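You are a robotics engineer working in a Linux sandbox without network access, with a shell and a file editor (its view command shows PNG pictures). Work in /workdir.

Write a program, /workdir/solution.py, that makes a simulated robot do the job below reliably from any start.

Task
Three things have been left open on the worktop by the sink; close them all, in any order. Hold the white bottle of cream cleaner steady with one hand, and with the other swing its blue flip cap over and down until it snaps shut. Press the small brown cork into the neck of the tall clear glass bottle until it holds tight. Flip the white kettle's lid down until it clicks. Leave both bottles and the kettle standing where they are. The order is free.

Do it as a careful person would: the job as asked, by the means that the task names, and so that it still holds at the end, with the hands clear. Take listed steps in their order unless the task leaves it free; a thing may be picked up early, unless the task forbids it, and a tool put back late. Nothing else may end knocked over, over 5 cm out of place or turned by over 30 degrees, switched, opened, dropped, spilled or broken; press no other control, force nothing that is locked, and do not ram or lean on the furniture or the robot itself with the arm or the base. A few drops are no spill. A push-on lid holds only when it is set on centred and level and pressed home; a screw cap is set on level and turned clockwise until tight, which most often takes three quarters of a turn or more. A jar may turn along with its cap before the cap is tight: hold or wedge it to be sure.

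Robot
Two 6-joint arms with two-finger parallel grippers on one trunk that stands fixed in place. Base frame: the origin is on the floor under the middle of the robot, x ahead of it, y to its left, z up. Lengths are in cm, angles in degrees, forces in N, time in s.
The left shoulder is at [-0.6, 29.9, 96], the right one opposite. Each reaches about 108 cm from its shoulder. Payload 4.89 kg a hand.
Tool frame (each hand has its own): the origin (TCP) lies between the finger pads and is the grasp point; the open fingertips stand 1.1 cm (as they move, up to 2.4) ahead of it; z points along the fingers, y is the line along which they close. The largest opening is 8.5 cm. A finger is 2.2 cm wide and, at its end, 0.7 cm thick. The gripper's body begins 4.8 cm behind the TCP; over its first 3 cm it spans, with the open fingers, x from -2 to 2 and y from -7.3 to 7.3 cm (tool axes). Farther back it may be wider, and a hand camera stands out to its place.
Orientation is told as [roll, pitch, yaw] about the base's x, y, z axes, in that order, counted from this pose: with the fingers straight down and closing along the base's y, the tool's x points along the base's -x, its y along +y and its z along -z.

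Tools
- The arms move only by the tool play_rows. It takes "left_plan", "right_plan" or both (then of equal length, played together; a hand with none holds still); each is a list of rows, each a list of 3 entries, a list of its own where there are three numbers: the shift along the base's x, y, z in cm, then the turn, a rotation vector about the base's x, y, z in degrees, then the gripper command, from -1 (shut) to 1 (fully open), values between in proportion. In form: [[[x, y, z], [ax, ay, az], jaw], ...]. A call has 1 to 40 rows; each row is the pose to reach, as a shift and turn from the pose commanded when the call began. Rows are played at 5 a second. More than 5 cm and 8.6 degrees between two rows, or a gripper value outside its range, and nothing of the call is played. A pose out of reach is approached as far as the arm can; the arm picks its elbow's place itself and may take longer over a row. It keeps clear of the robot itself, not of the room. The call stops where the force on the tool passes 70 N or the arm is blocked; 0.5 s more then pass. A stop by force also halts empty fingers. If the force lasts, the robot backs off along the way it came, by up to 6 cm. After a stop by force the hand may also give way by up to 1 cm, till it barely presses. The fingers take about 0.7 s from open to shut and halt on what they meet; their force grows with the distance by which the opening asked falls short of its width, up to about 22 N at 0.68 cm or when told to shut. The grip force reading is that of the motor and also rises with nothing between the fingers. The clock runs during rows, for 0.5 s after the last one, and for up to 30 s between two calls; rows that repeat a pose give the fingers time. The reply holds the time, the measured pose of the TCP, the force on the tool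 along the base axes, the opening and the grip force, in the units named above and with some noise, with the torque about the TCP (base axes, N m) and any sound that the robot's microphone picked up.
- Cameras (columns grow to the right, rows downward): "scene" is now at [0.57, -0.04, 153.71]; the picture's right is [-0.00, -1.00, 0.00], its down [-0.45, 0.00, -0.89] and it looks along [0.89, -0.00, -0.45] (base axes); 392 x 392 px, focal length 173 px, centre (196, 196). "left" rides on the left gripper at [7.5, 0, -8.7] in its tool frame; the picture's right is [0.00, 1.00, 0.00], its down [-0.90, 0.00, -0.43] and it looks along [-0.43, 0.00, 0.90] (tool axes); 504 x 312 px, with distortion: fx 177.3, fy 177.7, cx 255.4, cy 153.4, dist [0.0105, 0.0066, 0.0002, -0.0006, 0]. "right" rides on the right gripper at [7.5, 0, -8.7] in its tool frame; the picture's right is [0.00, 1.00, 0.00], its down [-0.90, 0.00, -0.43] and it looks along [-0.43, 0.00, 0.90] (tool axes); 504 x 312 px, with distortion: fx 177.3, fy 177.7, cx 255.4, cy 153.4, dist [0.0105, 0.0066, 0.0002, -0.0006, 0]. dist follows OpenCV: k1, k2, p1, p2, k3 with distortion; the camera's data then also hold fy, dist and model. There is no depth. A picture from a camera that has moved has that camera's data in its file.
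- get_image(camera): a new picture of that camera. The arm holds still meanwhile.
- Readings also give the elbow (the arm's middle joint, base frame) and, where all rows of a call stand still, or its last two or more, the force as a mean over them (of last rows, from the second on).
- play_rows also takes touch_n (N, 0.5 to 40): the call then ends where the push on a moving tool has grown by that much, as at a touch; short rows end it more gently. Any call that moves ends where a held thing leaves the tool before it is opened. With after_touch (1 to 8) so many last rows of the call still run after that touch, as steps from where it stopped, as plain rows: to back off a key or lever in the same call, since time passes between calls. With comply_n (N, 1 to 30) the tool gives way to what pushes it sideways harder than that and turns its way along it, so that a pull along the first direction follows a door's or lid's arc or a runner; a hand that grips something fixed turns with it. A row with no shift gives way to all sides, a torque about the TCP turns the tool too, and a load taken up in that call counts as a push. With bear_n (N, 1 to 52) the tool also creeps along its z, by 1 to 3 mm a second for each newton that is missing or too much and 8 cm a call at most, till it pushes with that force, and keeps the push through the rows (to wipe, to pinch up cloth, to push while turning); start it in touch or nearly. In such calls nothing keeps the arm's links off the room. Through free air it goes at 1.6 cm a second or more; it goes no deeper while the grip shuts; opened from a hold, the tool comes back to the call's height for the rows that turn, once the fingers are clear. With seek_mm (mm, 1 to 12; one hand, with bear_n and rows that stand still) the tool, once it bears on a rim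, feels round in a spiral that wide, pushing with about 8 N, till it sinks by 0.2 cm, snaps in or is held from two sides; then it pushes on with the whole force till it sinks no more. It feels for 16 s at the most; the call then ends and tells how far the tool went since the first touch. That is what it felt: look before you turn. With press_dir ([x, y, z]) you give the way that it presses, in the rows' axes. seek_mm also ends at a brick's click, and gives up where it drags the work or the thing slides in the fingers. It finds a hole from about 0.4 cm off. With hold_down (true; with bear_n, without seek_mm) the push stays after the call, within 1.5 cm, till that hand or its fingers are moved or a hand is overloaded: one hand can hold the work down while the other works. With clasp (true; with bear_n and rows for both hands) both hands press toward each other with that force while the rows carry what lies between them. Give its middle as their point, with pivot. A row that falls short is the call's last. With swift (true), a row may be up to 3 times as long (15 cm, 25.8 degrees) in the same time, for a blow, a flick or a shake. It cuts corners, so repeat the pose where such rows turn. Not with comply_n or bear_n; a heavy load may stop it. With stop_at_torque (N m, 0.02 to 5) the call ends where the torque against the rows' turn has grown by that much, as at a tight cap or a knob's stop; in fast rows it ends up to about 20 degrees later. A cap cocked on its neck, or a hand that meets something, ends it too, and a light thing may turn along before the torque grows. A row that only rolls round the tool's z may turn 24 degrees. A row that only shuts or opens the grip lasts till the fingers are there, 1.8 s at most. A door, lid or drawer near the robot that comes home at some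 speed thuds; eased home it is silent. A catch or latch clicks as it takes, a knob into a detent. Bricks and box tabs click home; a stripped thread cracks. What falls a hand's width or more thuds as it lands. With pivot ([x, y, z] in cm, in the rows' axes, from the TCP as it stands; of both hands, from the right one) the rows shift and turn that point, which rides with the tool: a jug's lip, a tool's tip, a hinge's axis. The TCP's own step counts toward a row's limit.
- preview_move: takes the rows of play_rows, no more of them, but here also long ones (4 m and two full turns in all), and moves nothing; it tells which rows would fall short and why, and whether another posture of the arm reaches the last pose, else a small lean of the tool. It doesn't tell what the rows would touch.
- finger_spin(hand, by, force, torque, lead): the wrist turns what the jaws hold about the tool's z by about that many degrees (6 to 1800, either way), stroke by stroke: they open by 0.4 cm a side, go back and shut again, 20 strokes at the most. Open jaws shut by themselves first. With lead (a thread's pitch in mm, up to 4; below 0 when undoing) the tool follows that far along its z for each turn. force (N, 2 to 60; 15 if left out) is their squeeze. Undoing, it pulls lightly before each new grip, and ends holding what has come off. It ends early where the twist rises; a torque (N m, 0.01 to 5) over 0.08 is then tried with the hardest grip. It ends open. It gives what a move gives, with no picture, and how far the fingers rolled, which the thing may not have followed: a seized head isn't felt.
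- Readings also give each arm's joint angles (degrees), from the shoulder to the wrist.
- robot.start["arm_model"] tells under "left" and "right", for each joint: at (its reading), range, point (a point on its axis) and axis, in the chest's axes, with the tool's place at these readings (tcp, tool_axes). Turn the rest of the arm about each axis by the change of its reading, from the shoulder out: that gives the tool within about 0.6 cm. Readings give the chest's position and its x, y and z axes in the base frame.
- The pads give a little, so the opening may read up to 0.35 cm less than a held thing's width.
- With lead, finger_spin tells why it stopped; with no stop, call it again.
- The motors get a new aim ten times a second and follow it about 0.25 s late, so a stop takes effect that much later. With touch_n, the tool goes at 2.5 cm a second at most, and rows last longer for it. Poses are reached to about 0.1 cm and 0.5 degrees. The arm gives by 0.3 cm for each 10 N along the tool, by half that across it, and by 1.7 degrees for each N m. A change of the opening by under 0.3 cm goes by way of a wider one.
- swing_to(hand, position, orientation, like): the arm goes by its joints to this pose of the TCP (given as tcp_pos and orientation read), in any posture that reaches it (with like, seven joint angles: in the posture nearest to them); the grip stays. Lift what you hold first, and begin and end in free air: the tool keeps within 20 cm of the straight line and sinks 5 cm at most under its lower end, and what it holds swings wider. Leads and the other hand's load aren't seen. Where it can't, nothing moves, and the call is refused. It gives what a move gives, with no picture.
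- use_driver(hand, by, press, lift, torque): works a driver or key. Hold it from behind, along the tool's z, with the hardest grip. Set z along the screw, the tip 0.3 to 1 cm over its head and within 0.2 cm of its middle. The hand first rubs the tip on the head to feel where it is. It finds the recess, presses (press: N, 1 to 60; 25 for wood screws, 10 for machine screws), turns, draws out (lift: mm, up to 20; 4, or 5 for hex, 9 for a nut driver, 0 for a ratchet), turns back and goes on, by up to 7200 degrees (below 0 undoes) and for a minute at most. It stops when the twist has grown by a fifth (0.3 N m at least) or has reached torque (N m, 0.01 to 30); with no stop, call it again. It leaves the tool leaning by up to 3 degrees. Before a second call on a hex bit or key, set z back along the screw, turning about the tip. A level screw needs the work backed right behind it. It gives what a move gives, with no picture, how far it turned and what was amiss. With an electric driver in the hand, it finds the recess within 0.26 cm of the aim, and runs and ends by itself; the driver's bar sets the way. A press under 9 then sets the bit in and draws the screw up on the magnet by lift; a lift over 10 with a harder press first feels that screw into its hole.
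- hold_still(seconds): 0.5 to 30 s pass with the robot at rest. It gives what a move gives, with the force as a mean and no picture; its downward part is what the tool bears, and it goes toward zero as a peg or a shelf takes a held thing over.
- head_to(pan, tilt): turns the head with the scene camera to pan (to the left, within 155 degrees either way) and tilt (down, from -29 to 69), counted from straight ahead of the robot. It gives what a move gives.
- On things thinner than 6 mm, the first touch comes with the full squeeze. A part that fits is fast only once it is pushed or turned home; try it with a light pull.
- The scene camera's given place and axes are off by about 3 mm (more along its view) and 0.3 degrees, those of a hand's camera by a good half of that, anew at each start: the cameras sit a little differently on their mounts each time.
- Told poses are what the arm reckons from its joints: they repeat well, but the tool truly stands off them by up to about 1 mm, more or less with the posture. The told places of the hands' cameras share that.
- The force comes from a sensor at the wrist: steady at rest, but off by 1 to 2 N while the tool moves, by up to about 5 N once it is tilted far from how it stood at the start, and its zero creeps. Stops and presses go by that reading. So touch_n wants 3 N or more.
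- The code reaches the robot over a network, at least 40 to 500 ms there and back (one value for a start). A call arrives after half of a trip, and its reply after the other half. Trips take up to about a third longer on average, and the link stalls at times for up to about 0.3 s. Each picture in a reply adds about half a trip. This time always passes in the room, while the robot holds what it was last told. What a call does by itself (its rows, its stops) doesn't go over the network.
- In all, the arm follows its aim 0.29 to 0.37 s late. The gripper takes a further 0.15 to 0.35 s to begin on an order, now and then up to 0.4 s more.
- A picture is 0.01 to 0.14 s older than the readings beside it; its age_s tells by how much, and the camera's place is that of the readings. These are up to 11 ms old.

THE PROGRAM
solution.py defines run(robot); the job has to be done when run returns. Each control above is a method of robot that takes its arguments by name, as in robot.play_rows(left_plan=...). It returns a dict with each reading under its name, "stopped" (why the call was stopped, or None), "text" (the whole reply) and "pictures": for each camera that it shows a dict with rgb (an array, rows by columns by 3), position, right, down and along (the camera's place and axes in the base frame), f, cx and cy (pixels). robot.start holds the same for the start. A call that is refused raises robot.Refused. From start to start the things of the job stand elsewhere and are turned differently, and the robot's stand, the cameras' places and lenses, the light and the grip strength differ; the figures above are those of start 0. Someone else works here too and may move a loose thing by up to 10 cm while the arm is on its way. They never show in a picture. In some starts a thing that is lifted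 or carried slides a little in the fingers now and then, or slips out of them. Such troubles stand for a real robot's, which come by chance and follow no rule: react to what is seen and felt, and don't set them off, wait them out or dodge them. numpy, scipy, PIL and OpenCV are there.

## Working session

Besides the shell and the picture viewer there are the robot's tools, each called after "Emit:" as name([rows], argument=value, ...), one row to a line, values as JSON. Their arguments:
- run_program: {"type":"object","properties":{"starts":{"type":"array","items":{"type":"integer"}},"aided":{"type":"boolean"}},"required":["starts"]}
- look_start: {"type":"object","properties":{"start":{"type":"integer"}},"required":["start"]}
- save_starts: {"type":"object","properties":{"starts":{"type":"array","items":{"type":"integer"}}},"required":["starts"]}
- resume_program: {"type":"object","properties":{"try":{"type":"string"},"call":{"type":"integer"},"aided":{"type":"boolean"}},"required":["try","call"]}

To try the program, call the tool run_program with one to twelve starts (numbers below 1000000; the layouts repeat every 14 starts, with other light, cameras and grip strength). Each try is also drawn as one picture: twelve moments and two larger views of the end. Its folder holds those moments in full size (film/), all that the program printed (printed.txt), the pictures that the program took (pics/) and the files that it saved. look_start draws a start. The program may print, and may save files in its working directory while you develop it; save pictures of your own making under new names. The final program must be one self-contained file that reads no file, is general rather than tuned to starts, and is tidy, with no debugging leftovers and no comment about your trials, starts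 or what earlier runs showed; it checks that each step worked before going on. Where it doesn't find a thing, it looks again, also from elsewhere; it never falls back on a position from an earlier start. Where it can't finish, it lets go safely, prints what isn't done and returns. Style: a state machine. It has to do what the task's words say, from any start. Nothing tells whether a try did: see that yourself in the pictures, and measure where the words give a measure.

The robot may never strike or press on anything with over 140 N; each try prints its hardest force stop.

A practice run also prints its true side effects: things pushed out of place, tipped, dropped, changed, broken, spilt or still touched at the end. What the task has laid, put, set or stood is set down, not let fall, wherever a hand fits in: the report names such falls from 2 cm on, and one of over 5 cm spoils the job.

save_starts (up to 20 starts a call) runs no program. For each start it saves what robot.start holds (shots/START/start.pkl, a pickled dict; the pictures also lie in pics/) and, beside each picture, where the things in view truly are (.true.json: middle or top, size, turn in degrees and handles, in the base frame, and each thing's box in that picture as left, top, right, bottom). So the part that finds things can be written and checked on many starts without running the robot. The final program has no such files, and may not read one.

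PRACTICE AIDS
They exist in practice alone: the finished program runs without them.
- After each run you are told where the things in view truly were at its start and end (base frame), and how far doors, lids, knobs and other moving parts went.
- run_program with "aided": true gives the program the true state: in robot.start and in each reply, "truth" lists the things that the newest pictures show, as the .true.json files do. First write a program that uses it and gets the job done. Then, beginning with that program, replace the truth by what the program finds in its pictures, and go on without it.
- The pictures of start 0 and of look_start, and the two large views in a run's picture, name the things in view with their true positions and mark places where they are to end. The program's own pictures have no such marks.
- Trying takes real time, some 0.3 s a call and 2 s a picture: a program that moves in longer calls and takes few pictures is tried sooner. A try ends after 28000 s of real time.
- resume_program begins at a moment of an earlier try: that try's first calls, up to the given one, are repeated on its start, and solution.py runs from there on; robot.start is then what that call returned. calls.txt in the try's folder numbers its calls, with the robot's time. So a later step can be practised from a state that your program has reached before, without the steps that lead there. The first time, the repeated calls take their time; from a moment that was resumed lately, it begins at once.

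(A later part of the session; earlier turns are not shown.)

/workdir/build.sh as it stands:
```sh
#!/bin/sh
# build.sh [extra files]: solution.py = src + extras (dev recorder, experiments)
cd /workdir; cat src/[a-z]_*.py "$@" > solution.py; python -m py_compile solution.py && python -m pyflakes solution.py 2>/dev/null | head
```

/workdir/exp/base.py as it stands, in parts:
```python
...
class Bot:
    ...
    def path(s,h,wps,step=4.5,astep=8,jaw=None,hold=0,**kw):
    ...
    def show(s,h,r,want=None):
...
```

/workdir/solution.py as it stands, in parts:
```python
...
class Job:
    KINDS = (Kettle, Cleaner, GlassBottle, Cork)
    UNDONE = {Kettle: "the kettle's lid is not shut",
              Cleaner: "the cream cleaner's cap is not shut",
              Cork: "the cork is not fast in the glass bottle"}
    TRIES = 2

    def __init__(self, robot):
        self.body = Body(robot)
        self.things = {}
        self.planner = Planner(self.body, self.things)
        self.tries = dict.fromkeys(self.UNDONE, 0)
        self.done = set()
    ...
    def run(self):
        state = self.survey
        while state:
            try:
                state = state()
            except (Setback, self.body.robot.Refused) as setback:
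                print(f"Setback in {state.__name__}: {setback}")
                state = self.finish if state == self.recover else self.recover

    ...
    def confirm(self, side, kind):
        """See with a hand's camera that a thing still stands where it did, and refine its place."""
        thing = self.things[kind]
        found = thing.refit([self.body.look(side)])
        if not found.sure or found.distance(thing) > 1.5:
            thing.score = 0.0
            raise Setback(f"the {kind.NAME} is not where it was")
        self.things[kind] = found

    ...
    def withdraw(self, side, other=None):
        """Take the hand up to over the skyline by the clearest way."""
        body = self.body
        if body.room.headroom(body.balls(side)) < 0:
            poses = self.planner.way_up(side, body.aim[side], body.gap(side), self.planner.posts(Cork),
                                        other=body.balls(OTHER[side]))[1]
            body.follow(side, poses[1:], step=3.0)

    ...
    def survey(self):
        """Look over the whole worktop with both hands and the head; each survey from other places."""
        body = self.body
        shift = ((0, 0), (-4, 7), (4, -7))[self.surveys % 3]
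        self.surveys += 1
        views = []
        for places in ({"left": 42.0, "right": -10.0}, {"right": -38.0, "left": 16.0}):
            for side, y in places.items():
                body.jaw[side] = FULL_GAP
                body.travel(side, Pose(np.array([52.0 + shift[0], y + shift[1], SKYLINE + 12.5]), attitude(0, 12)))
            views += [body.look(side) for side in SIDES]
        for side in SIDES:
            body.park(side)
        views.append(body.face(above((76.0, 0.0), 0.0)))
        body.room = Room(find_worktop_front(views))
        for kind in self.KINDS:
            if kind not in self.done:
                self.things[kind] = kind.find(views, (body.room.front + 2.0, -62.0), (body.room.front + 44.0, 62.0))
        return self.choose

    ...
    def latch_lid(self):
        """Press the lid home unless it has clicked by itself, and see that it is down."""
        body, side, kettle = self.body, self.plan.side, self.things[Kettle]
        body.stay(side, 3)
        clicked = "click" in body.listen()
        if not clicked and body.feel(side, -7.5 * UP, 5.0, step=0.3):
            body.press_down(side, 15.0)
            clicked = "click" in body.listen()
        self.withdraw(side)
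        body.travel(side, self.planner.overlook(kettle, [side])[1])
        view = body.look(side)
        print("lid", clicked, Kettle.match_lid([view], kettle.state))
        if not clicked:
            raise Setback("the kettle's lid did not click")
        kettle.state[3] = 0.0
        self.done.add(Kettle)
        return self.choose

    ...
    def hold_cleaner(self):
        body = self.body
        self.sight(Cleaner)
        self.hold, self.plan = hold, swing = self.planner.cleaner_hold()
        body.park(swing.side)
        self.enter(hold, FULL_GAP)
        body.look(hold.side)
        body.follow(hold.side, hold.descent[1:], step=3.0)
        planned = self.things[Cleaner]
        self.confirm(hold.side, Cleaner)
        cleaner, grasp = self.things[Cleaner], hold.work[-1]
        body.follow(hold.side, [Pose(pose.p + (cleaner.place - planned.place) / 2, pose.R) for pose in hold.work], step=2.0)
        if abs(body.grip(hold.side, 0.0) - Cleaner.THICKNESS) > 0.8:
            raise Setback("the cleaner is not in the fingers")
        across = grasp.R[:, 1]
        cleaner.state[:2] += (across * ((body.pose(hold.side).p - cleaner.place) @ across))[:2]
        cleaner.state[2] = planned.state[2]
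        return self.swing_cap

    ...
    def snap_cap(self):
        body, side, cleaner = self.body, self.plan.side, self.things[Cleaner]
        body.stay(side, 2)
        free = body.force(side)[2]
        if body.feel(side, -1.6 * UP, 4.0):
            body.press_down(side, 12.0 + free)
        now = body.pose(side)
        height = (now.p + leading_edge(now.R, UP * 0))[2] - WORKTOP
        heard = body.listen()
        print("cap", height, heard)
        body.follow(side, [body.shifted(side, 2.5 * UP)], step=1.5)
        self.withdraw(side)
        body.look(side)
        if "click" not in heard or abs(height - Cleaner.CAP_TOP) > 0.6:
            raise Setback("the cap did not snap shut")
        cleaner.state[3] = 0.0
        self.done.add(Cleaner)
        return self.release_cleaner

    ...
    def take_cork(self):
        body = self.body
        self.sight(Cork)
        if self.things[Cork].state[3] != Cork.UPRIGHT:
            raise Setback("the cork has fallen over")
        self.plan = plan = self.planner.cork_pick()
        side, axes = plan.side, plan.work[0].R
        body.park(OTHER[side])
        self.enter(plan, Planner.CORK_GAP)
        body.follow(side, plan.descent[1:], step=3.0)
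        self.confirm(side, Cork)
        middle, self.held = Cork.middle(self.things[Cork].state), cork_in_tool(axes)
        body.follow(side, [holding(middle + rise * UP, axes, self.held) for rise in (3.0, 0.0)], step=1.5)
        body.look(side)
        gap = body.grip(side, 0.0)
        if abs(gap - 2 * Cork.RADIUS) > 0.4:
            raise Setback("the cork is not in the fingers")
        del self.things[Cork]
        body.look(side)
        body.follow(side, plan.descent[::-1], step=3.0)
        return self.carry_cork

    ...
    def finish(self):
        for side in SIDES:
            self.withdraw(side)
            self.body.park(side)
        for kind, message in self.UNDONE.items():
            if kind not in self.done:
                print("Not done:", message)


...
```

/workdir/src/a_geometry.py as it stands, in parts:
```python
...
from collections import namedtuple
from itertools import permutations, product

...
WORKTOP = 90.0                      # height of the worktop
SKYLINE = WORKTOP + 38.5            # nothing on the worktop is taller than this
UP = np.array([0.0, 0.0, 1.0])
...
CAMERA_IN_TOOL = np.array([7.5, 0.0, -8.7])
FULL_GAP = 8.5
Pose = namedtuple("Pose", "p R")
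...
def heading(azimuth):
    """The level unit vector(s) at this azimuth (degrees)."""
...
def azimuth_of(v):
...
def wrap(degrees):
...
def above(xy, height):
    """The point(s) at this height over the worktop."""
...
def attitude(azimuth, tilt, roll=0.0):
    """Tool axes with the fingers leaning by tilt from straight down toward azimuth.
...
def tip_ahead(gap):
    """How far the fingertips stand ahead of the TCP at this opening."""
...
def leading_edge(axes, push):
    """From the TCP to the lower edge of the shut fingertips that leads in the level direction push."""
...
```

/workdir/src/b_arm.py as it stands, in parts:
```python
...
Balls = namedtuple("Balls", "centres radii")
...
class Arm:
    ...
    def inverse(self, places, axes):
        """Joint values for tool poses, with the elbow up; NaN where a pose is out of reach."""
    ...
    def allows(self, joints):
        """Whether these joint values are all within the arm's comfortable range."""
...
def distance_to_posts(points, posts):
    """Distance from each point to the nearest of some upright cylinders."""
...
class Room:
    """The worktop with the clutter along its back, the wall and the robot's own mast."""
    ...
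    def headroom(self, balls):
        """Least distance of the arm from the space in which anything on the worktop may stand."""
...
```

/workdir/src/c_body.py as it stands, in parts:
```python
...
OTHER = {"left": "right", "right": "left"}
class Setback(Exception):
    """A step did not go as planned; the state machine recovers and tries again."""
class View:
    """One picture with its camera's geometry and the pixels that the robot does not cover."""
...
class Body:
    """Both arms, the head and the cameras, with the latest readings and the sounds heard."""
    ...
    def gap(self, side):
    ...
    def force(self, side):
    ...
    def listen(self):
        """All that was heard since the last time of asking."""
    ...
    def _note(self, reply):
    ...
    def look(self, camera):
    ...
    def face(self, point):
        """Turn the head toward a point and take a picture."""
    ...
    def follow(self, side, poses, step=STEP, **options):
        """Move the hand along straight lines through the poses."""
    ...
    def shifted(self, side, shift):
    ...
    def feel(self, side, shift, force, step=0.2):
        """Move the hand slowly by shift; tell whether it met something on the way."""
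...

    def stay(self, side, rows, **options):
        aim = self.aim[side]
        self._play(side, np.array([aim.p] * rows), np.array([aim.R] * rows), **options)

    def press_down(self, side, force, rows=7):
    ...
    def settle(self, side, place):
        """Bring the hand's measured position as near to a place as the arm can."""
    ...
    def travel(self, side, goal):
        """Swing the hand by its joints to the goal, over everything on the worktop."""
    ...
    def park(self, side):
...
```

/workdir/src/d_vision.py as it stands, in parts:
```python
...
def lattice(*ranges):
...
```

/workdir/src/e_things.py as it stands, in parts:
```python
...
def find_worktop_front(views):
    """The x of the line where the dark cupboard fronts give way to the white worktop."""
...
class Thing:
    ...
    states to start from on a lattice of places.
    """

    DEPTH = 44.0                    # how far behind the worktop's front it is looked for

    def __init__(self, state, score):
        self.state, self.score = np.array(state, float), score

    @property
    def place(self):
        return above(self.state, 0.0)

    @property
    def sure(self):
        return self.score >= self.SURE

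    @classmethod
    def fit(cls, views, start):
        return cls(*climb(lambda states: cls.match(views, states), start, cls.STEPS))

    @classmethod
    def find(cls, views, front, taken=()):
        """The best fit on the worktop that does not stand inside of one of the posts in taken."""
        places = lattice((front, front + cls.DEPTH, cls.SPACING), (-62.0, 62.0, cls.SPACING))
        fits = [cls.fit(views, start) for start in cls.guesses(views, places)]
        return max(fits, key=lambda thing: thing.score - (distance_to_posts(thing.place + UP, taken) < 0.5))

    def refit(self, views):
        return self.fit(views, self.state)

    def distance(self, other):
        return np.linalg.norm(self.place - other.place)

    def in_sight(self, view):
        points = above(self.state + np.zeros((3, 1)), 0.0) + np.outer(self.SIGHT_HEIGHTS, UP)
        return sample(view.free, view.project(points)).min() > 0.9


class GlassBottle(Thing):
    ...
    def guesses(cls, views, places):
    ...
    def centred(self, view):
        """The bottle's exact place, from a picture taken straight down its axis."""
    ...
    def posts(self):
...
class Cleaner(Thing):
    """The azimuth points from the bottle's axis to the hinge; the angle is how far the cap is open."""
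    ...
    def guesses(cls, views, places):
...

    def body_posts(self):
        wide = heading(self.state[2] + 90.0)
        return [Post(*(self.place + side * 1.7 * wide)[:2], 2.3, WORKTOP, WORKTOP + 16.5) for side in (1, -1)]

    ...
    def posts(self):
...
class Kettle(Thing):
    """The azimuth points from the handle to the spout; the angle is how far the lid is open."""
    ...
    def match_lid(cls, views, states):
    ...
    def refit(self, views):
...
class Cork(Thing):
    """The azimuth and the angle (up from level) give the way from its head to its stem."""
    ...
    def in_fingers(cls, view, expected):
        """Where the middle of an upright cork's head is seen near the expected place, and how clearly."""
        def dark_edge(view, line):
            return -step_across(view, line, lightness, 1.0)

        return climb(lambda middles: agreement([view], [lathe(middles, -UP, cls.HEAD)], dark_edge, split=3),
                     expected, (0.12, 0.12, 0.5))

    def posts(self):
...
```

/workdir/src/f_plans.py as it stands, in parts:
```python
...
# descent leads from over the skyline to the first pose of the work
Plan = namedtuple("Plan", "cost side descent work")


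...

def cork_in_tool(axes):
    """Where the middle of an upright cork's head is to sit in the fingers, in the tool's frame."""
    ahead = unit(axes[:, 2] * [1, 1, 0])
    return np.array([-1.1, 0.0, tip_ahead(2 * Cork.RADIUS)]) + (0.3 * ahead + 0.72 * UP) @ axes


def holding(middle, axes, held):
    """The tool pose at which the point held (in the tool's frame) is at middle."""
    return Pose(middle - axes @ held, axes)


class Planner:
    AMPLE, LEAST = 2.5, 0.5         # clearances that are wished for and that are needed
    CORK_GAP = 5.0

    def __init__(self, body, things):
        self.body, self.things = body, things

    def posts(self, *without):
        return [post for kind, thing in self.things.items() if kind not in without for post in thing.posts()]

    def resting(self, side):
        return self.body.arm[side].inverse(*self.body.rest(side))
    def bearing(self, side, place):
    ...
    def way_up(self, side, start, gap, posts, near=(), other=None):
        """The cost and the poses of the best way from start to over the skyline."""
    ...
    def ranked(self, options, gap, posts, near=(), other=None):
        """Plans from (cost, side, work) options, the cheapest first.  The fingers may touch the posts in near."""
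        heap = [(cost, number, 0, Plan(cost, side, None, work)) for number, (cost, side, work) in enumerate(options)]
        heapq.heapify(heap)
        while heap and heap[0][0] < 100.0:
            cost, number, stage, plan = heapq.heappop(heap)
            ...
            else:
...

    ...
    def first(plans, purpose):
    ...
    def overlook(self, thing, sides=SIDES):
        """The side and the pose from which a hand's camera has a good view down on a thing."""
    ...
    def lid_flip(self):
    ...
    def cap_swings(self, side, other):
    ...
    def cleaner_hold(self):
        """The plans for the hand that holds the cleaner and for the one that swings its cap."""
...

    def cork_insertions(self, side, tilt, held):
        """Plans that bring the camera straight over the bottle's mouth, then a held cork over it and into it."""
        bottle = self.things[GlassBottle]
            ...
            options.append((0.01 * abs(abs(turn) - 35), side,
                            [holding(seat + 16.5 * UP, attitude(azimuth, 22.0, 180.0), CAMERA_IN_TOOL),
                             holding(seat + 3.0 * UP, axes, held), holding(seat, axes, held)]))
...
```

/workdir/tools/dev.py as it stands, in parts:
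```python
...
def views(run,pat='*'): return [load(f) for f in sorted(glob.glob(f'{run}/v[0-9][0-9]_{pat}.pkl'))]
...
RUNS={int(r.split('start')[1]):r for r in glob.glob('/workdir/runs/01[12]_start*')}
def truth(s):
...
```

```bash
cd /workdir && cat > tools/t7.py <<'EOF'
exec(open('tools/dev.py').read())
np.set_printoptions(precision=1,suppress=True,linewidth=220)
for r in sorted(glob.glob('runs/014_start*')):
    s=int(r.split('start')[1]); T=truth(s); print(r)
    th={Kettle:Kettle([*T['kettle'][:2],52,82],1),Cleaner:Cleaner([*T['cleaner'][:2],T['yaw'],150],1),GlassBottle:GlassBottle(T['glass'][:2],1),Cork:Cork([*T['cork'][:2],0,-90],1)}
    for v in views(r):
        n=os.path.basename(v.file)[:-4]
        if 'survey' in n: continue
        if 'snap_cap' in n: th[Cleaner].state[3]=0
        out=''
        for k,t in th.items():
            if t.in_sight(v):
                f=t.refit([v]); out+=' %s d%.1f s%.2f'%(k.__name__[:4],f.distance(t),f.score)+(' (%.0f %.0f)'%(wrap(f.state[2]-t.state[2]),f.state[3]) if k is Cleaner else '')+('' if f.sure and f.distance(t)<1.5 else '!!')
        print('  ',n,out)
EOF
python tools/t7.py
```

```text
runs/014_start0
   v06_flip_lid  Kett d0.1 s0.49 Clea d0.4 s0.78 (-0 148)
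   v07_flip_lid  Clea d0.3 s0.47 (-10 168) Cork d1.0 s0.26!!
   v08_latch_lid  Kett d0.4 s0.44 Clea d0.4 s0.76 (0 148)
   v09_hold_cleaner  Kett d0.8 s0.49 Clea d0.2 s0.87 (-0 155) Glas d0.6 s0.53 Cork d2.0 s0.59!!
   v10_hold_cleaner  Kett d0.2 s0.42
   v11_hold_cleaner  Kett d1.5 s0.18!! Clea d0.3 s0.52 (-1 150)
   v12_swing_cap  Kett d0.5 s0.42 Clea d0.2 s0.36 (10 88)!!
   v13_swing_cap  Kett d0.0 s0.41
   v14_snap_cap  Kett d0.8 s0.49 Clea d0.3 s0.88 (-33 12)
   v15_take_cork  Clea d0.6 s0.92 (-16 -2) Glas d0.1 s0.67 Cork d0.1 s0.64
   v16_take_cork  Cork d0.0 s0.57
   v17_take_cork  Cork d0.0 s0.71
   v18_take_cork  Cork d0.2 s0.42
   v19_carry_cork  Glas d0.3 s0.52 Cork d0.6 s0.12!!
   v20_seat_cork  Glas d0.1 s0.78 Cork d1.0 s0.02!!
   v21_seat_cork  Glas d0.1 s0.81 Cork d0.9 s0.01!!
   v22_seat_cork  Glas d0.4 s0.51 Cork d0.3 s0.03!!
   v23_seat_cork  Glas d0.4 s0.45 Cork d0.5 s0.04!!
   v24_seat_cork  Glas d0.5 s0.47 Cork d0.3 s0.04!!
   v25_seat_cork  Glas d0.5 s0.47 Cork d0.6 s0.04!!
   v26_seat_cork  Glas d0.1 s0.54 Cork d1.1 s0.03!!
   v27_seat_cork  Glas d0.2 s0.52 Cork d0.7 s0.03!!
   v28_seat_cork  Glas d0.1 s0.49 Cork d0.6 s0.04!!
   v29_seat_cork  Glas d0.4 s0.52 Cork d0.7 s0.03!!
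runs/014_start1
   v06_flip_lid  Kett d0.1 s0.49
   v07_flip_lid  Cork d1.5 s0.12!!
   v08_latch_lid  Kett d0.2 s0.45
   v09_hold_cleaner  Clea d0.2 s0.79 (0 148) Glas d0.5 s0.69 Cork d0.4 s0.51
   v10_hold_cleaner  Kett d2.3 s0.54!! Clea d0.2 s0.82 (0 148) Glas d1.4 s0.40
   v11_hold_cleaner  Clea d0.6 s0.58 (10 148) Glas d0.2 s0.33!! Cork d0.2 s0.58
   v12_swing_cap  Glas d0.2 s0.71 Cork d0.3 s0.35
   v13_swing_cap  Cork d0.5 s0.56
   v14_snap_cap  Clea d0.1 s0.59 (4 2) Glas d0.1 s0.68 Cork d0.2 s0.59
runs/014_start6
   v06_flip_lid  Kett d0.2 s0.52
   v07_flip_lid  Clea d0.6 s0.58 (-4 149) Cork d2.6 s0.30!!
   v08_latch_lid  Kett d0.1 s0.51
   v09_hold_cleaner  Kett d1.1 s0.24!! Clea d0.2 s0.79 (-0 142) Glas d0.4 s0.50 Cork d0.4 s0.69
   v10_hold_cleaner  Kett d2.1 s0.47!!
   v11_hold_cleaner  Kett d2.1 s0.29!! Clea d0.4 s0.50 (-5 148)
   v12_swing_cap 
   v13_swing_cap 
   v14_snap_cap 
   v15_take_cork  Clea d0.2 s0.92 (-26 -6) Glas d0.2 s0.54 Cork d0.4 s0.62
   v16_take_cork  Cork d0.1 s0.62
   v17_take_cork  Cork d0.1 s0.57
   v18_take_cork  Cork d0.1 s0.38
   v19_carry_cork  Clea d0.1 s0.82 (3 -4) Glas d0.6 s0.55 Cork d2.3 s0.12!!
   v20_seat_cork  Clea d0.1 s0.72 (-15 -10) Glas d0.4 s0.59 Cork d0.7 s0.01!!
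   v21_seat_cork  Glas d0.5 s0.51
   v22_seat_cork  Glas d0.4 s0.54
   v23_seat_cork  Glas d0.5 s0.79
runs/014_start9
   v06_flip_lid  Kett d0.2 s0.44 Clea d0.1 s0.79 (0 148)
   v07_flip_lid  Cork d0.9 s0.33
   v08_latch_lid  Kett d0.3 s0.49 Clea d0.1 s0.79 (-2 147)
   v09_hold_cleaner  Kett d0.3 s0.51 Clea d0.2 s0.80 (0 150) Glas d0.1 s0.68 Cork d0.3 s0.66
   v10_hold_cleaner 
   v11_hold_cleaner  Kett d0.1 s0.56 Clea d0.2 s0.80 (0 148)
   v12_hold_cleaner 
   v13_take_cork  Clea d0.4 s0.69 (-2 176) Glas d0.2 s0.67 Cork d0.1 s0.69
   v14_take_cork  Cork d0.2 s0.71
   v15_take_cork  Cork d0.2 s0.71
   v16_take_cork  Cork d0.4 s0.48
   v17_carry_cork  Glas d0.2 s0.73 Cork d0.8 s0.09!!
   v18_seat_cork  Glas d0.1 s0.79
   v19_seat_cork  Clea d0.3 s0.85 (0 148) Glas d0.5 s0.42
   v20_seat_cork  Clea d0.4 s0.76 (-0 158) Glas d0.5 s0.42
   v21_seat_cork  Glas d0.3 s0.71 Cork d0.8 s0.03!!
```

```bash
cd /workdir && python - <<'EOF'
import re
p='src/f_plans.py'; s=open(p).read()
old=s[s.index('def cork_in_tool(axes):'):s.index('def holding(')]
new='''def cork_grip(tilt, ahead):
    """The grip in which a cork hangs stem down while the fingers lean by tilt, the camera on top.

    The cork's axis is that far ahead of the fingers' lowest corner.
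    """
    corner = np.array([-1.1, 0.0, tip_ahead(2 * Cork.RADIUS)])
    return Grip(tilt, corner + np.array([ahead, 0.0, 0.72]) @ attitude(0.0, tilt, 180.0))


'''
s=s.replace(old,new)
s=s.replace('''Plan = namedtuple("Plan", "cost side descent work")
''','''Plan = namedtuple("Plan", "cost side descent work grip", defaults=(None,))
# point is the middle of the cork's head in the tool's frame
Grip = namedtuple("Grip", "tilt point")
''')
old=s[s.index('    def cork_insertions('):]
new='''    def cork_insertions(self, side, grip, roll):
        """Plans that bring the camera straight over the bottle's mouth, then a held cork over it and into it.

        Those come first that need little turning of the wrist from its present roll.
        """
        bottle, arm = self.things[GlassBottle], self.body.arm[side]
        seat = above(bottle.place, GlassBottle.HEIGHT + Cork.HALF_HEAD)
        options = []
        for turn in range(-80, 81, 10):
            azimuth = self.bearing(side, bottle.place) + turn
            axes = attitude(azimuth, grip.tilt, 180.0)
            work = [holding(seat + 16.5 * UP, attitude(azimuth, 22.0, 180.0), CAMERA_IN_TOOL),
                    holding(seat + 3.2 * UP, axes, grip.point), holding(seat, axes, grip.point)]
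            joints = arm.inverse(*work[-1])
            if arm.allows(joints):
                options.append((0.01 * abs(abs(turn) - 35) + 0.2 * abs(joints[5] - roll), side, work))
        return self.ranked(options, self.CORK_GAP, self.posts(GlassBottle, Cork), bottle.posts())

    def cork_grips(self, side):
        """(cost, tool axes, grip) for the ways to take the cork so that it can go into the bottle."""
        cork = self.things[Cork]
        if cork.state[3] == Cork.UPRIGHT:
            return [(0.04 * abs(tilt - 36) + 0.01 * abs(abs(turn) - 35),
                     attitude(self.bearing(side, cork.place) + turn, tilt, 180.0), cork_grip(tilt, 0.3))
                    for tilt, turn in product((36, 45, 27, 54), range(-80, 81, 10))]
        if cork.state[3] == Cork.LYING:
            return [(0.04 * abs(tilt - 45), attitude(cork.state[2], 90.0 - tilt),
                     cork_grip(tilt, 2.2 * np.cos(np.radians(tilt)) - 0.85)) for tilt in (45, 54, 63)]
        return []

    def picking(self, axes, grip):
        """The tool poses over the cork and at it."""
        middle = Cork.middle(self.things[Cork].state)
        return [holding(middle + rise * UP, axes, grip.point) for rise in (4.0, 0.0)]

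    def cork_pick(self):
        """The best plan for taking the cork, judged together with putting it into the bottle."""
        options = [(cost + 0.004 * abs(self.bearing(side, self.things[Cork].place)), side,
                    self.picking(axes, grip), grip)
                   for side in SIDES for cost, axes, grip in self.cork_grips(side)]
        pairs = []
        for pick in islice(self.ranked(options, self.CORK_GAP, self.posts(Cork)), 40):
            if pairs and pick.cost > pairs[0][0] - 0.4:
                break
            roll = self.body.arm[pick.side].inverse(*pick.work[-1])[5]
            for insertion in islice(self.cork_insertions(pick.side, pick.grip, roll), 1):
                pairs = sorted([*pairs, (pick.cost + insertion.cost, pick)], key=lambda pair: pair[0])
        return self.first(pairs, "the cork")[1]


'''
s=s.replace(old,new)
s=s.replace('''        """Plans from (cost, side, work) options, the cheapest first.  The fingers may touch the posts in near."""
        heap = [(cost, number, 0, Plan(cost, side, None, work)) for number, (cost, side, work) in enumerate(options)]
''','''        """Plans from (cost, side, work) options, the cheapest first.  The fingers may touch the posts in near."""
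        heap = [(cost, number, 0, Plan(cost, side, None, *rest)) for number, (cost, side, *rest) in enumerate(options)]
''')
open(p,'w').write(s)

p='src/a_geometry.py'; s=open(p).read()
s=s.replace('from itertools import permutations, product','from itertools import islice, permutations, product')
open(p,'w').write(s)

p='src/e_things.py'; s=open(p).read()
s=s.replace('''    def body_posts(self):
        wide =''','''    def refit(self, views):
        """A cap that is down does not show where its hinge is, so the known azimuth is kept then."""
        found = self.fit(views, self.state)
        if found.down:
            found.state[2] = self.state[2]
        return found

    def body_posts(self):
        wide =''')
s=s.replace('''    @classmethod
    def fit(cls, views, start):''','''    @property
    def down(self):
        """Whether the lid or cap of a thing that has one is down."""
        return self.state[3] < 25.0

    @classmethod
    def fit(cls, views, start):''')
open(p,'w').write(s)

p='src/c_body.py'; s=open(p).read()
s=s.replace('''    def stay(self, side, rows, **options):
        aim = self.aim[side]
        self._play(side, np.array([aim.p] * rows), np.array([aim.R] * rows), **options)
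''','''    def stay(self, side, rows, shift=0.0, **options):
        """Rest for some rows, after a small shift if one is given."""
        aim = self.shifted(side, shift)
        self._play(side, np.array([aim.p] * rows), np.array([aim.R] * rows), **options)
''')
open(p,'w').write(s)
EOF
cat > src/g_job.py <<'EOF'
# ---------------------------------------------------------------------------------------------
# The job as a state machine: each state does one step, checks it and returns the next state
# ---------------------------------------------------------------------------------------------

class Job:
    UNDONE = {Kettle: "the kettle's lid is not shut",
              Cleaner: "the cream cleaner's cap is not shut",
              Cork: "the cork is not fast in the glass bottle"}
    TRIES = 6                       # for each of the three things
    SETBACKS = 24                   # in all
    CORK_OFFSETS = [np.zeros(3), np.zeros(3), *(0.3 * heading(np.array([0.0, 120, 240, 60, 180, 300])))]

    def __init__(self, robot):
        self.body = Body(robot)
        self.things = {}
        self.planner = Planner(self.body, self.things)
        self.tries = dict.fromkeys(self.UNDONE, 0)
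        self.done = set()
        self.surveys = 0
        self.missed = {}            # where a close look has just failed to find a thing
        self.doubted = set()        # neighbours that have called for a new survey during this step
        self.plan = None            # the plan that is being carried out
        self.hold = None            # the plan of the hand that is at the cleaner's body
        self.pick = None            # the plan by which the cork that is now in the fingers was taken
        self.grip = None            # how that cork was last seen to sit in them
        self.offsets = []           # the aims at the bottle's mouth that are still to be tried
        self.idle_force = 0.0

    def run(self):
        state, setbacks = self.survey, 0
        while state:
            try:
                state = state()
            except (Setback, self.body.robot.Refused) as setback:
                print(f"Setback in {state.__name__}: {setback}")
                setbacks += 1
                if state == self.finish:
                    break
                state = self.recover if setbacks < self.SETBACKS else self.finish
        for kind, message in self.UNDONE.items():
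            if kind not in self.done:
                print("Not done:", message)

    # Steps that the states share

    def confirm(self, view, kind, within=1.5):
        """The thing as a new picture shows it, provided that it still stands where it did."""
        thing = self.things[kind]
        found = thing.refit([view])
        if not found.sure or found.distance(thing) > within:
            self.missed[kind] = thing
            raise Setback(f"the {kind.NAME} is not where it was")
        return found

    def sight(self, kind):
        """Look down on a thing and its neighbours with one hand's camera, and refine its place."""
        body = self.body
        side, pose = self.planner.overlook(self.things[kind])
        body.park(OTHER[side])
        body.travel(side, pose)
        view = body.look(side)
        self.things[kind] = target = self.confirm(view, kind)
        for other in {Kettle, Cleaner, GlassBottle} - self.doubted - {kind}:
            thing = self.things[other]
            if thing.distance(target) < 30.0 and thing.in_sight(view) and not thing.stands([view]):
                self.doubted.add(other)
                raise Setback(f"the {other.NAME} may have been moved")

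    def descend(self, plan, gap):
        """Bring the plan's hand over and down to where its work begins."""
        self.body.jaw[plan.side] = gap
        self.body.travel(plan.side, plan.descent[0])
        self.body.follow(plan.side, plan.descent[1:], step=2.5)

    def withdraw(self, side):
        """Take the hand up to over the skyline by the clearest way."""
        body = self.body
        if body.room.headroom(body.balls(side)) < 0:
            poses = self.planner.way_up(side, body.aim[side], body.gap(side), self.planner.posts(Cork),
                                        other=body.balls(OTHER[side]))[1]
            body.follow(side, poses[1:], step=3.0)

    def let_go_of_cleaner(self):
        """Take the hand at the cap away first, then open the other and back it out the way it came."""
        body, hold = self.body, self.hold
        self.withdraw(OTHER[hold.side])
        body.park(OTHER[hold.side])
        body.grip(hold.side, FULL_GAP)
        self.hold = None
        body.follow(hold.side, hold.descent[::-1], step=3.0)

    def has_cork(self):
        if self.pick and abs(self.body.gap(self.pick.side) - 2 * Cork.RADIUS) > 0.5:
            self.pick = None
        return self.pick is not None

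    def check_cork(self):
        if not self.has_cork():
            raise Setback("the cork is not in the fingers")

    def complete(self, kind):
        self.done.add(kind)
        self.doubted.clear()
        return self.choose

    # States: finding out what there is to do

    def survey(self):
        """Look over the whole worktop with both hands and the head; each survey from other places."""
        body = self.body
        shift = ((0, 0), (-4, 7), (4, -7))[self.surveys % 3]
        self.surveys += 1
        views = []
        for places in ({"left": 42.0, "right": -10.0}, {"right": -38.0, "left": 16.0}):
            for side, y in places.items():
                if not (self.pick and self.pick.side == side):
                    body.jaw[side] = FULL_GAP
                body.travel(side, Pose(np.array([52.0 + shift[0], y + shift[1], SKYLINE + 12.5]), attitude(0, 12)))
            views += [body.look(side) for side in SIDES]
        for side in SIDES:
            body.park(side)
        views.append(body.face(above((76.0, 0.0), 0.0)))
        body.room = Room(find_worktop_front(views))
        self.take_stock(views)
        return self.choose

    def take_stock(self, views):
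        """Find each thing afresh, except for a shut one that still stands where it did."""
        taken = []
        loose_cork = not self.has_cork() and Cork not in self.done
        for kind in (Kettle, Cleaner, GlassBottle, Cork) if loose_cork else (Kettle, Cleaner, GlassBottle):
            known, missed = self.things.get(kind), self.missed.pop(kind, None)
            if not (kind in (Kettle, Cleaner) and known and known.down and known.stands(views)):
                self.things[kind] = kind.find(views, self.body.room.front + 2.0, taken, missed)
            taken += self.things[kind].posts()

    def choose(self):
        """Go on with the cork if it is in the fingers, else with the first thing that has not failed too often."""
        left = [kind for kind in self.UNDONE if kind not in self.done and self.tries[kind] < self.TRIES]
        if self.has_cork():
            self.tries[Cork] += 1
            return self.carry_cork if Cork in left else self.put_cork_back
        if not left:
            return self.finish
        kind = min(left, key=lambda kind: self.tries[kind] // 3)
        self.tries[kind] += 1
        return {Kettle: self.flip_lid, Cleaner: self.hold_cleaner, Cork: self.take_cork}[kind]

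    # States: the kettle

    def flip_lid(self):
        """Push the lid over from behind with the shut fingertips."""
        body = self.body
        self.sight(Kettle)
        self.plan = plan = self.planner.lid_flip()
        body.park(OTHER[plan.side])
        self.descend(plan, 0.0)
        body.listen()
        body.follow(plan.side, plan.work[1:], step=1.2)
        return self.latch_lid

    def latch_lid(self):
        """Press the lid home unless it has clicked by itself, and see that it is down."""
        body, side, kettle = self.body, self.plan.side, self.things[Kettle]
        body.stay(side, 3)
        latched = "click" in body.listen()
        if not latched and body.feel(side, -7.5 * UP, 5.0, step=0.3):
            body.press_down(side, 15.0)
            latched = "click" in body.listen() or kettle.down
        self.withdraw(side)
        body.travel(side, self.planner.overlook(kettle, [side])[1])
        if kettle.lid_up(body.look(side)):
            raise Setback("the kettle's lid is still up")
        kettle.state[3] = 0.0
        if not latched:
            raise Setback("the kettle's lid did not click")
        return self.complete(Kettle)

    # States: the cream cleaner

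    def hold_cleaner(self):
        """Take the bottle by its flat sides; the fingers then tell exactly where its middle is."""
        body = self.body
        self.sight(Cleaner)
        cleaner = self.things[Cleaner]
        hold, swing = self.planner.cleaner_hold()
        body.park(swing.side)
        self.descend(hold, FULL_GAP)
        self.hold = hold
        view = body.look(hold.side)
        if cleaner.in_sight(view):
            self.confirm(view, Cleaner, within=2.0)
        body.follow(hold.side, hold.work[1:], step=2.0)
        if abs(body.grip(hold.side, 0.0) - Cleaner.THICKNESS) > 0.8:
            raise Setback("the cleaner is not in the fingers")
        across = hold.work[-1].R[:, 1]
        cleaner.state[:2] += (across * ((body.pose(hold.side).p - cleaner.place) @ across))[:2]
        return self.swing_cap

    def swing_cap(self):
        """Swing the cap over with the other hand's shut fingertips."""
        body, side = self.body, OTHER[self.hold.side]
        self.plan = plan = self.planner.first(self.planner.cap_swings(side, body.balls(self.hold.side)), "the cap")
        self.descend(plan, 0.0)
        body.listen()
        body.follow(side, plan.work[1:], step=0.6)
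        return self.snap_cap

    def snap_cap(self):
        """Press the cap home.  It is shut if it is down to its height and has clicked, now or before."""
        body, side, cleaner = self.body, self.plan.side, self.things[Cleaner]
        body.stay(side, 2)
        idle = body.force(side)[2]
        if body.feel(side, -1.6 * UP, 4.0):
            body.press_down(side, 12.0 + idle)
        now = body.pose(side)
        height = (now.p + leading_edge(now.R, np.zeros(3)))[2] - WORKTOP
        clicked = "click" in body.listen() or cleaner.down
        body.follow(side, [body.shifted(side, 2.5 * UP)], step=1.5)
        if not clicked or abs(height - Cleaner.CAP_TOP) > 0.45:
            raise Setback("the cap did not snap shut")
        cleaner.state[3] = 0.0
        self.complete(Cleaner)
        return self.release_cleaner

    def release_cleaner(self):
        self.let_go_of_cleaner()
        return self.choose

    # States: the cork

    def take_cork(self):
        """Take the cork by its head, after a last look from just over it."""
        body = self.body
        self.sight(Cork)
        posture = self.things[Cork].state[3]
        plan = self.planner.cork_pick()
        side = plan.side
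        body.park(OTHER[side])
        self.descend(plan, Planner.CORK_GAP)
        self.things[Cork] = cork = self.confirm(body.look(side), Cork)
        if cork.state[3] != posture:
            raise Setback("the cork is not as it seemed from above")
        work = self.planner.picking(plan.work[0].R, plan.grip)
        body.follow(side, work, step=1.5)
        body.grip(side, 0.0)
        self.pick, self.grip = plan._replace(work=work), plan.grip
        self.check_cork()
        del self.things[Cork]
        body.follow(side, plan.descent[::-1], step=3.0)
        return self.carry_cork

    def carry_cork(self):
        """Bring the cork to the bottle, with the hand's camera over the mouth."""
        body, side = self.body, self.pick.side
        self.check_cork()
        insertions = self.planner.cork_insertions(side, self.grip, body.joints(side)[5])
        self.plan = self.planner.first(insertions, "the bottle's mouth")
        body.park(OTHER[side])
        self.descend(self.plan, 0.0)
        self.offsets = list(self.CORK_OFFSETS)
        return self.find_mouth

    def find_mouth(self):
        """Move the camera onto the bottle's axis, from where the mouth's place is seen exactly."""
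        body, side = self.body, self.plan.side
        for _ in range(3):
            self.check_cork()
            view = body.look(side)
            self.things[GlassBottle] = bottle = self.confirm(view, GlassBottle, within=2.5).centred(view)
            error = (bottle.place - view.origin) * [1, 1, 0]
            if np.linalg.norm(error) < 0.25:
                break
            body.follow(side, [body.shifted(side, error)])
        return self.aim_cork

    def aim_cork(self):
        """See how the cork sits in the fingers by now, and bring its stem over the mouth."""
        body, side, axes = self.body, self.plan.side, self.plan.work[-1].R
        over = above(self.things[GlassBottle].place, GlassBottle.HEIGHT + Cork.STEM_END + 1.8)
        body.follow(side, [holding(over, axes, self.grip.point)], step=1.5)
        self.check_cork()
        view, now = body.look(side), body.pose(side)
        expected = now.p + now.R @ self.grip.point
        seen = Cork.in_fingers(view, expected)
        self.grip = self.grip._replace(point=self.grip.point + ((seen - expected) * [1, 1, 0]) @ now.R)
        body.settle(side, holding(over + self.offsets.pop(0), now.R, self.grip.point).p)
        return self.seat_cork

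    def seat_cork(self):
        """Lower the cork till it bears on the bottle, then press it home."""
        body, side = self.body, self.plan.side
        body.stay(side, 2)
        self.idle_force = body.force(side)[2]
        if body.feel(side, -3.8 * UP, 3.0):
            body.press_down(side, 13.0 + self.idle_force)
        return self.test_cork

    def test_cork(self):
        """Pull lightly: the cork is fast if the bottle's weight comes to hang on it."""
        body, side = self.body, self.plan.side
        for rise in (0.45, 0.15, 0.15, 0.15, 0.15, 0.15, 0.15):
            body.stay(side, 3, shift=rise * UP)
            if body.force(side)[2] - self.idle_force < -2.2:
                body.stay(side, 2, shift=-0.2 * UP)
                return self.release_cork
        self.check_cork()
        body.follow(side, [body.shifted(side, 2.5 * UP)], step=1.0)
        if not self.offsets:
            return self.put_cork_back
        body.follow(side, [holding(above(self.things[GlassBottle].place, 0.0) + Planner.MOUTH_VIEW * UP,
                                   self.plan.work[0].R, CAMERA_IN_TOOL)], step=1.5)
        return self.find_mouth

    def release_cork(self):
        body, side = self.body, self.plan.side
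        body.grip(side, Planner.CORK_GAP)
        self.pick = None
        self.complete(Cork)
        body.follow(side, [body.shifted(side, 3.0 * UP)], step=1.5)
        self.withdraw(side)
        return self.choose

    def put_cork_back(self):
        """Set the cork down where it was taken from."""
        body, pick = self.body, self.pick
        self.withdraw(pick.side)
        body.park(OTHER[pick.side])
        self.descend(pick._replace(descent=[*pick.descent, pick.work[0]]), 0.0)
        body.feel(pick.side, -4.6 * UP, 3.0)
        body.grip(pick.side, Planner.CORK_GAP)
        self.pick = None
        body.follow(pick.side, pick.descent[::-1], step=3.0)
        return self.recover

    # States: after a setback, and the end

    def clear_hands(self):
        """Let go of the cleaner and take both hands up and away; a cork stays in the fingers."""
        if self.hold:
            self.let_go_of_cleaner()
        for side in SIDES:
            self.withdraw(side)
        for side in SIDES:
            self.body.park(side)

    def recover(self):
        self.clear_hands()
        return self.survey

    def finish(self):
        if self.has_cork():
            self.put_cork_back()
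        self.clear_hands()


def run(robot):
    Job(robot).run()
EOF
python - <<'EOF'
p='/workdir/src/e_things.py'; s=open(p).read()
old=s[s.index('    @classmethod\n    def find('):s.index('    def distance(self, other):')]
new='''    @classmethod
    def find(cls, views, front, taken=(), missed=None):
        """The best fit on the worktop outside of the posts in taken, and rather not one that was missed."""
        def merit(thing):
            return (thing.score - (distance_to_posts(thing.place + UP, taken) < 0.5)
                    - (0.15 if missed and thing.distance(missed) < 1.5 else 0.0))

        places = lattice((front, front + cls.DEPTH, cls.SPACING), (-62.0, 62.0, cls.SPACING))
        return max((cls.fit(views, start) for start in cls.guesses(views, places)), key=merit)

    def refit(self, views):
        return self.fit(views, self.state)

    def stands(self, views):
        """Whether the views show the thing at its known place."""
        found = self.refit(views)
        return found.sure and found.distance(self) < 2.0

'''
s=s.replace(old,new)
s=s.replace('''    def body_posts(self):
        ahead = heading(self.state[2])
''','''    def lid_up(self, view):
        return self.match_lid([view], np.array([*self.state[:3], self.OPEN_ANGLE])) > 0.22

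    def body_posts(self):
        ahead = heading(self.state[2])
''')
s=s.replace('''        """Where the middle of an upright cork's head is seen near the expected place, and how clearly."""''','''        """Where the middle of an upright cork's head is seen, near the expected place."""''')
s=s.replace('''                     expected, (0.12, 0.12, 0.5))
''','''                     expected, (0.12, 0.12, 0.5))[0]
''')
open(p,'w').write(s)
p='/workdir/src/f_plans.py'; s=open(p).read()
s=s.replace('''    CORK_GAP = 5.0
''','''    CORK_GAP = 5.0                  # opening of the fingers round the cork
    MOUTH_VIEW = 52.6               # height from which a hand's camera looks down the glass bottle
''')
s=s.replace('holding(seat + 16.5 * UP, attitude(azimuth, 22.0, 180.0), CAMERA_IN_TOOL)','holding(above(seat, self.MOUTH_VIEW), attitude(azimuth, 22.0, 180.0), CAMERA_IN_TOOL)')
open(p,'w').write(s)
p='/workdir/src/g_job.py'; s=open(p).read()
s=s.replace('''        body.follow(side, [holding(above(self.things[GlassBottle].place, 0.0) + Planner.MOUTH_VIEW * UP,
                                   self.plan.work[0].R, CAMERA_IN_TOOL)], step=1.5)
''','''        camera = above(self.things[GlassBottle].place, Planner.MOUTH_VIEW)
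        body.follow(side, [holding(camera, self.plan.work[0].R, CAMERA_IN_TOOL)], step=1.5)
''')
open(p,'w').write(s)
EOF
cat > exp/rec.py <<'EOF'


# ---- dev recorder
import pickle, sys, time
np.set_printoptions(precision=2,suppress=True,linewidth=200)
_n=[0]
def _who():
    f=sys._getframe(2); names=[]
    while f and f.f_code.co_name!='run': names.append(f.f_code.co_name); f=f.f_back
    return names[-1] if names else 'run'
def _rec(self,camera):
    r=self._note(self.robot.get_image(camera=camera)); p=r['pictures'][camera]
    balls=Balls(*map(np.concatenate, zip(*map(self.balls, SIDES))))
    _n[0]+=1
    pickle.dump(dict(p,truth=r.get('truth'),cam=camera,reply={k:v for k,v in self.reply.items() if k not in('pictures','text')}),open(f'v{_n[0]:02d}_{_who()}.pkl','wb'))
    _log(f'look v{_n[0]:02d} {camera} {_who()}')
    return View(p,balls)
Body.look=_rec
def _log(*a): print(*a,file=open('log.txt','a'))
_play=Body._play
def _p(self,side,places,axes,**o):
    s=_play(self,side,places,axes,**o); r=self.reply
    _log(f"{r['t']:6.1f} {_who()} {side[0]} n{len(places)}",{k:round(float(v),1) for k,v in o.items() if k!='press_dir'} or '',r[side+'_tcp_pos'],'err',np.array(r[side+'_tcp_pos'])-places[-1],'F',self.force(side),'gap',r[side+'_opening'],r[side+'_gripper_force'],r.get('heard') or '',(r['stopped'] or '')[:110])
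    return s
Body._play=_p
def _wrap(cls,name,show,static=False):
    f=getattr(cls,name)
    def g(*a,**k):
        r=f(*a,**k); _log('  ',name,*show(r,*a)); return r
    setattr(cls,name,staticmethod(g) if static else g)
for _k in (Kettle,Cleaner,GlassBottle,Cork):
    _wrap(_k,'refit',lambda r,s,v:(type(s).__name__,r.state,'%.2f'%r.score,'d%.2f'%r.distance(s)))
_wrap(GlassBottle,'centred',lambda r,s,v:(r.state,'%.2f'%r.score,'cam',v.origin))
_wrap(Cork,'in_fingers',lambda r,v,e:(r-e,),True)
_wrap(Kettle,'lid_up',lambda r,s,v:('%.2f'%s.match_lid([v],np.array([*s.state[:3],82.0])),))
_wrap(Job,'take_stock',lambda r,s,v:['front %.1f'%s.body.room.front]+[f'{k.__name__}{t.state} {t.score:.2f}' for k,t in s.things.items()])
_first=Planner.first
def _f(plans,purpose):
    r=_first(plans,purpose)
    for p in ([r] if isinstance(r,Plan) else r):
        if isinstance(p,Plan):
            R=p.work[0].R; z=R[:,2]; tilt=np.degrees(np.arccos(np.clip(-z[2],-1,1))); az=azimuth_of(z) if tilt>1 else 0
            _log('   plan',purpose,'%s c%.1f az%.0f t%.0f r%.0f %s'%(p.side[0],p.cost,az,tilt,np.degrees(Rotation.from_matrix(attitude(az,tilt).T@R).as_rotvec()[2]),p.descent[0].p-p.work[0].p))
    return r
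Planner.first=staticmethod(_f)
EOF
cat > tools/t2.py <<'EOF'
exec(open('tools/dev.py').read())
np.set_printoptions(precision=1,suppress=True,linewidth=220)
class FR: start=_d
def world(s):
    T=truth(s); b=Body(FR); b.room=Room(43+T['shift'][0])
    th={Kettle:Kettle([*T['kettle'][:2],52,82],1),Cleaner:Cleaner([*T['cleaner'][:2],T['yaw'],150],1),GlassBottle:GlassBottle(T['glass'][:2],1),Cork:Cork([*T['cork'][:2],0,-90],1)}
    return b,th,Planner(b,th)
def desc(p):
    R=p.work[0].R; z=R[:,2]; tilt=np.degrees(np.arccos(np.clip(-z[2],-1,1))); az=azimuth_of(z) if tilt>1 else 0
    roll=np.degrees(Rotation.from_matrix(attitude(az,tilt).T@R).as_rotvec()[2])
    return '%s c%.1f az%.0f t%.0f r%.0f'%(p.side[0],p.cost,az,tilt,roll)
def tryit(f):
    t=time.time()
    try: r=f(); r=' | '.join(map(desc,[r] if isinstance(r,Plan) else r))
    except Setback as e: r='FAIL '+str(e)
    return r+' %.1fs'%(time.time()-t)
def cork(P):
    p=P.cork_pick(); return [p,next(P.cork_insertions(p.side,p.grip,P.body.arm[p.side].inverse(*p.work[-1])[5]))]
if __name__=='__main__':
  for s in sorted(RUNS):
    b,th,P=world(s)
    k=tryit(P.lid_flip); th[Kettle].state[3]=0
    c=tryit(P.cleaner_hold); th[Cleaner].state[3]=0
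    print(s,k,'##',c,'##',tryit(lambda:cork(P)))
EOF
./build.sh exp/rec.py; python tools/t2.py
```

```text
0 r c0.0 az0 t0 r-52 0.0s ## l c0.9 az-58 t62 r0 | r c0.6 az-148 t15 r0 0.5s ## l c0.1 az22 t36 r180 | l c0.1 az34 t22 r180 0.0s
1 r c0.0 az0 t0 r-52 0.0s ## l c1.9 az-30 t44 r0 | r c6.6 az60 t24 r180 1.4s ## l c0.1 az-48 t36 r180 | l c0.1 az-64 t22 r180 0.0s
2 r c0.0 az0 t0 r-52 0.0s ## l c0.9 az-42 t62 r0 | r c1.1 az-88 t21 r46 1.1s ## l c0.7 az-72 t45 r180 | l c0.2 az-59 t22 r180 0.1s
3 r c0.0 az0 t0 r-52 0.0s ## r c0.9 az87 t62 r0 | l c0.6 az177 t15 r0 0.9s ## l c0.1 az-48 t36 r180 | l c0.1 az-42 t22 r180 0.0s
4 r c0.0 az0 t0 r-52 0.0s ## r c0.9 az71 t62 r0 | l c0.3 az-19 t30 r-0 0.1s ## l c0.1 az-38 t36 r180 | l c0.1 az-42 t22 r180 0.0s
5 r c0.0 az0 t0 r-52 0.0s ## r c0.9 az85 t62 r0 | l c0.3 az-5 t30 r-0 0.1s ## l c0.1 az28 t36 r180 | l c0.1 az31 t22 r180 0.0s
6 r c0.0 az0 t0 r-52 0.0s ## l c0.9 az-116 t62 r0 | r c10.3 az64 t45 r-0 7.6s ## l c0.1 az-53 t36 r180 | l c0.1 az-78 t22 r180 0.0s
7 r c0.0 az0 t0 r-52 0.0s ## l c0.9 az-47 t62 r0 | r c7.7 az43 t24 r0 1.1s ## l c0.1 az-48 t36 r180 | l c0.1 az-65 t22 r180 0.0s
8 r c0.0 az0 t0 r-52 0.0s ## l c0.9 az-89 t62 r0 | r c0.5 az-179 t15 r-0 0.2s ## l c0.1 az-48 t36 r180 | l c0.1 az-61 t22 r180 0.0s
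9 r c0.0 az0 t0 r-52 0.0s ## l c1.4 az21 t52 r-0 | r c5.1 az-69 t12 r180 3.4s ## l c0.1 az-42 t36 r180 | l c0.1 az-43 t22 r180 0.0s
10 r c0.0 az0 t0 r-52 0.0s ## l c0.9 az-11 t62 r-0 | r c0.3 az79 t30 r180 0.1s ## l c0.1 az-55 t36 r180 | l c0.1 az-62 t22 r180 0.0s
11 r c0.0 az0 t0 r-52 0.0s ## r c0.9 az6 t62 r0 | l c3.0 az6 t15 r90 1.5s ## l c0.1 az-48 t36 r180 | l c0.1 az-77 t22 r-180 0.0s
12 r c0.0 az0 t0 r-52 0.0s ## l c0.9 az2 t62 r0 | r c0.3 az92 t30 r0 0.1s ## l c0.5 az-88 t36 r180 | l c0.2 az-53 t22 r180 0.1s
13 r c0.0 az0 t0 r-52 0.0s ## r c2.3 az130 t44 r0 | l c0.9 az-140 t15 r-180 0.5s ## l c0.1 az-42 t36 r180 | l c0.1 az-63 t22 r-180 0.0s
```

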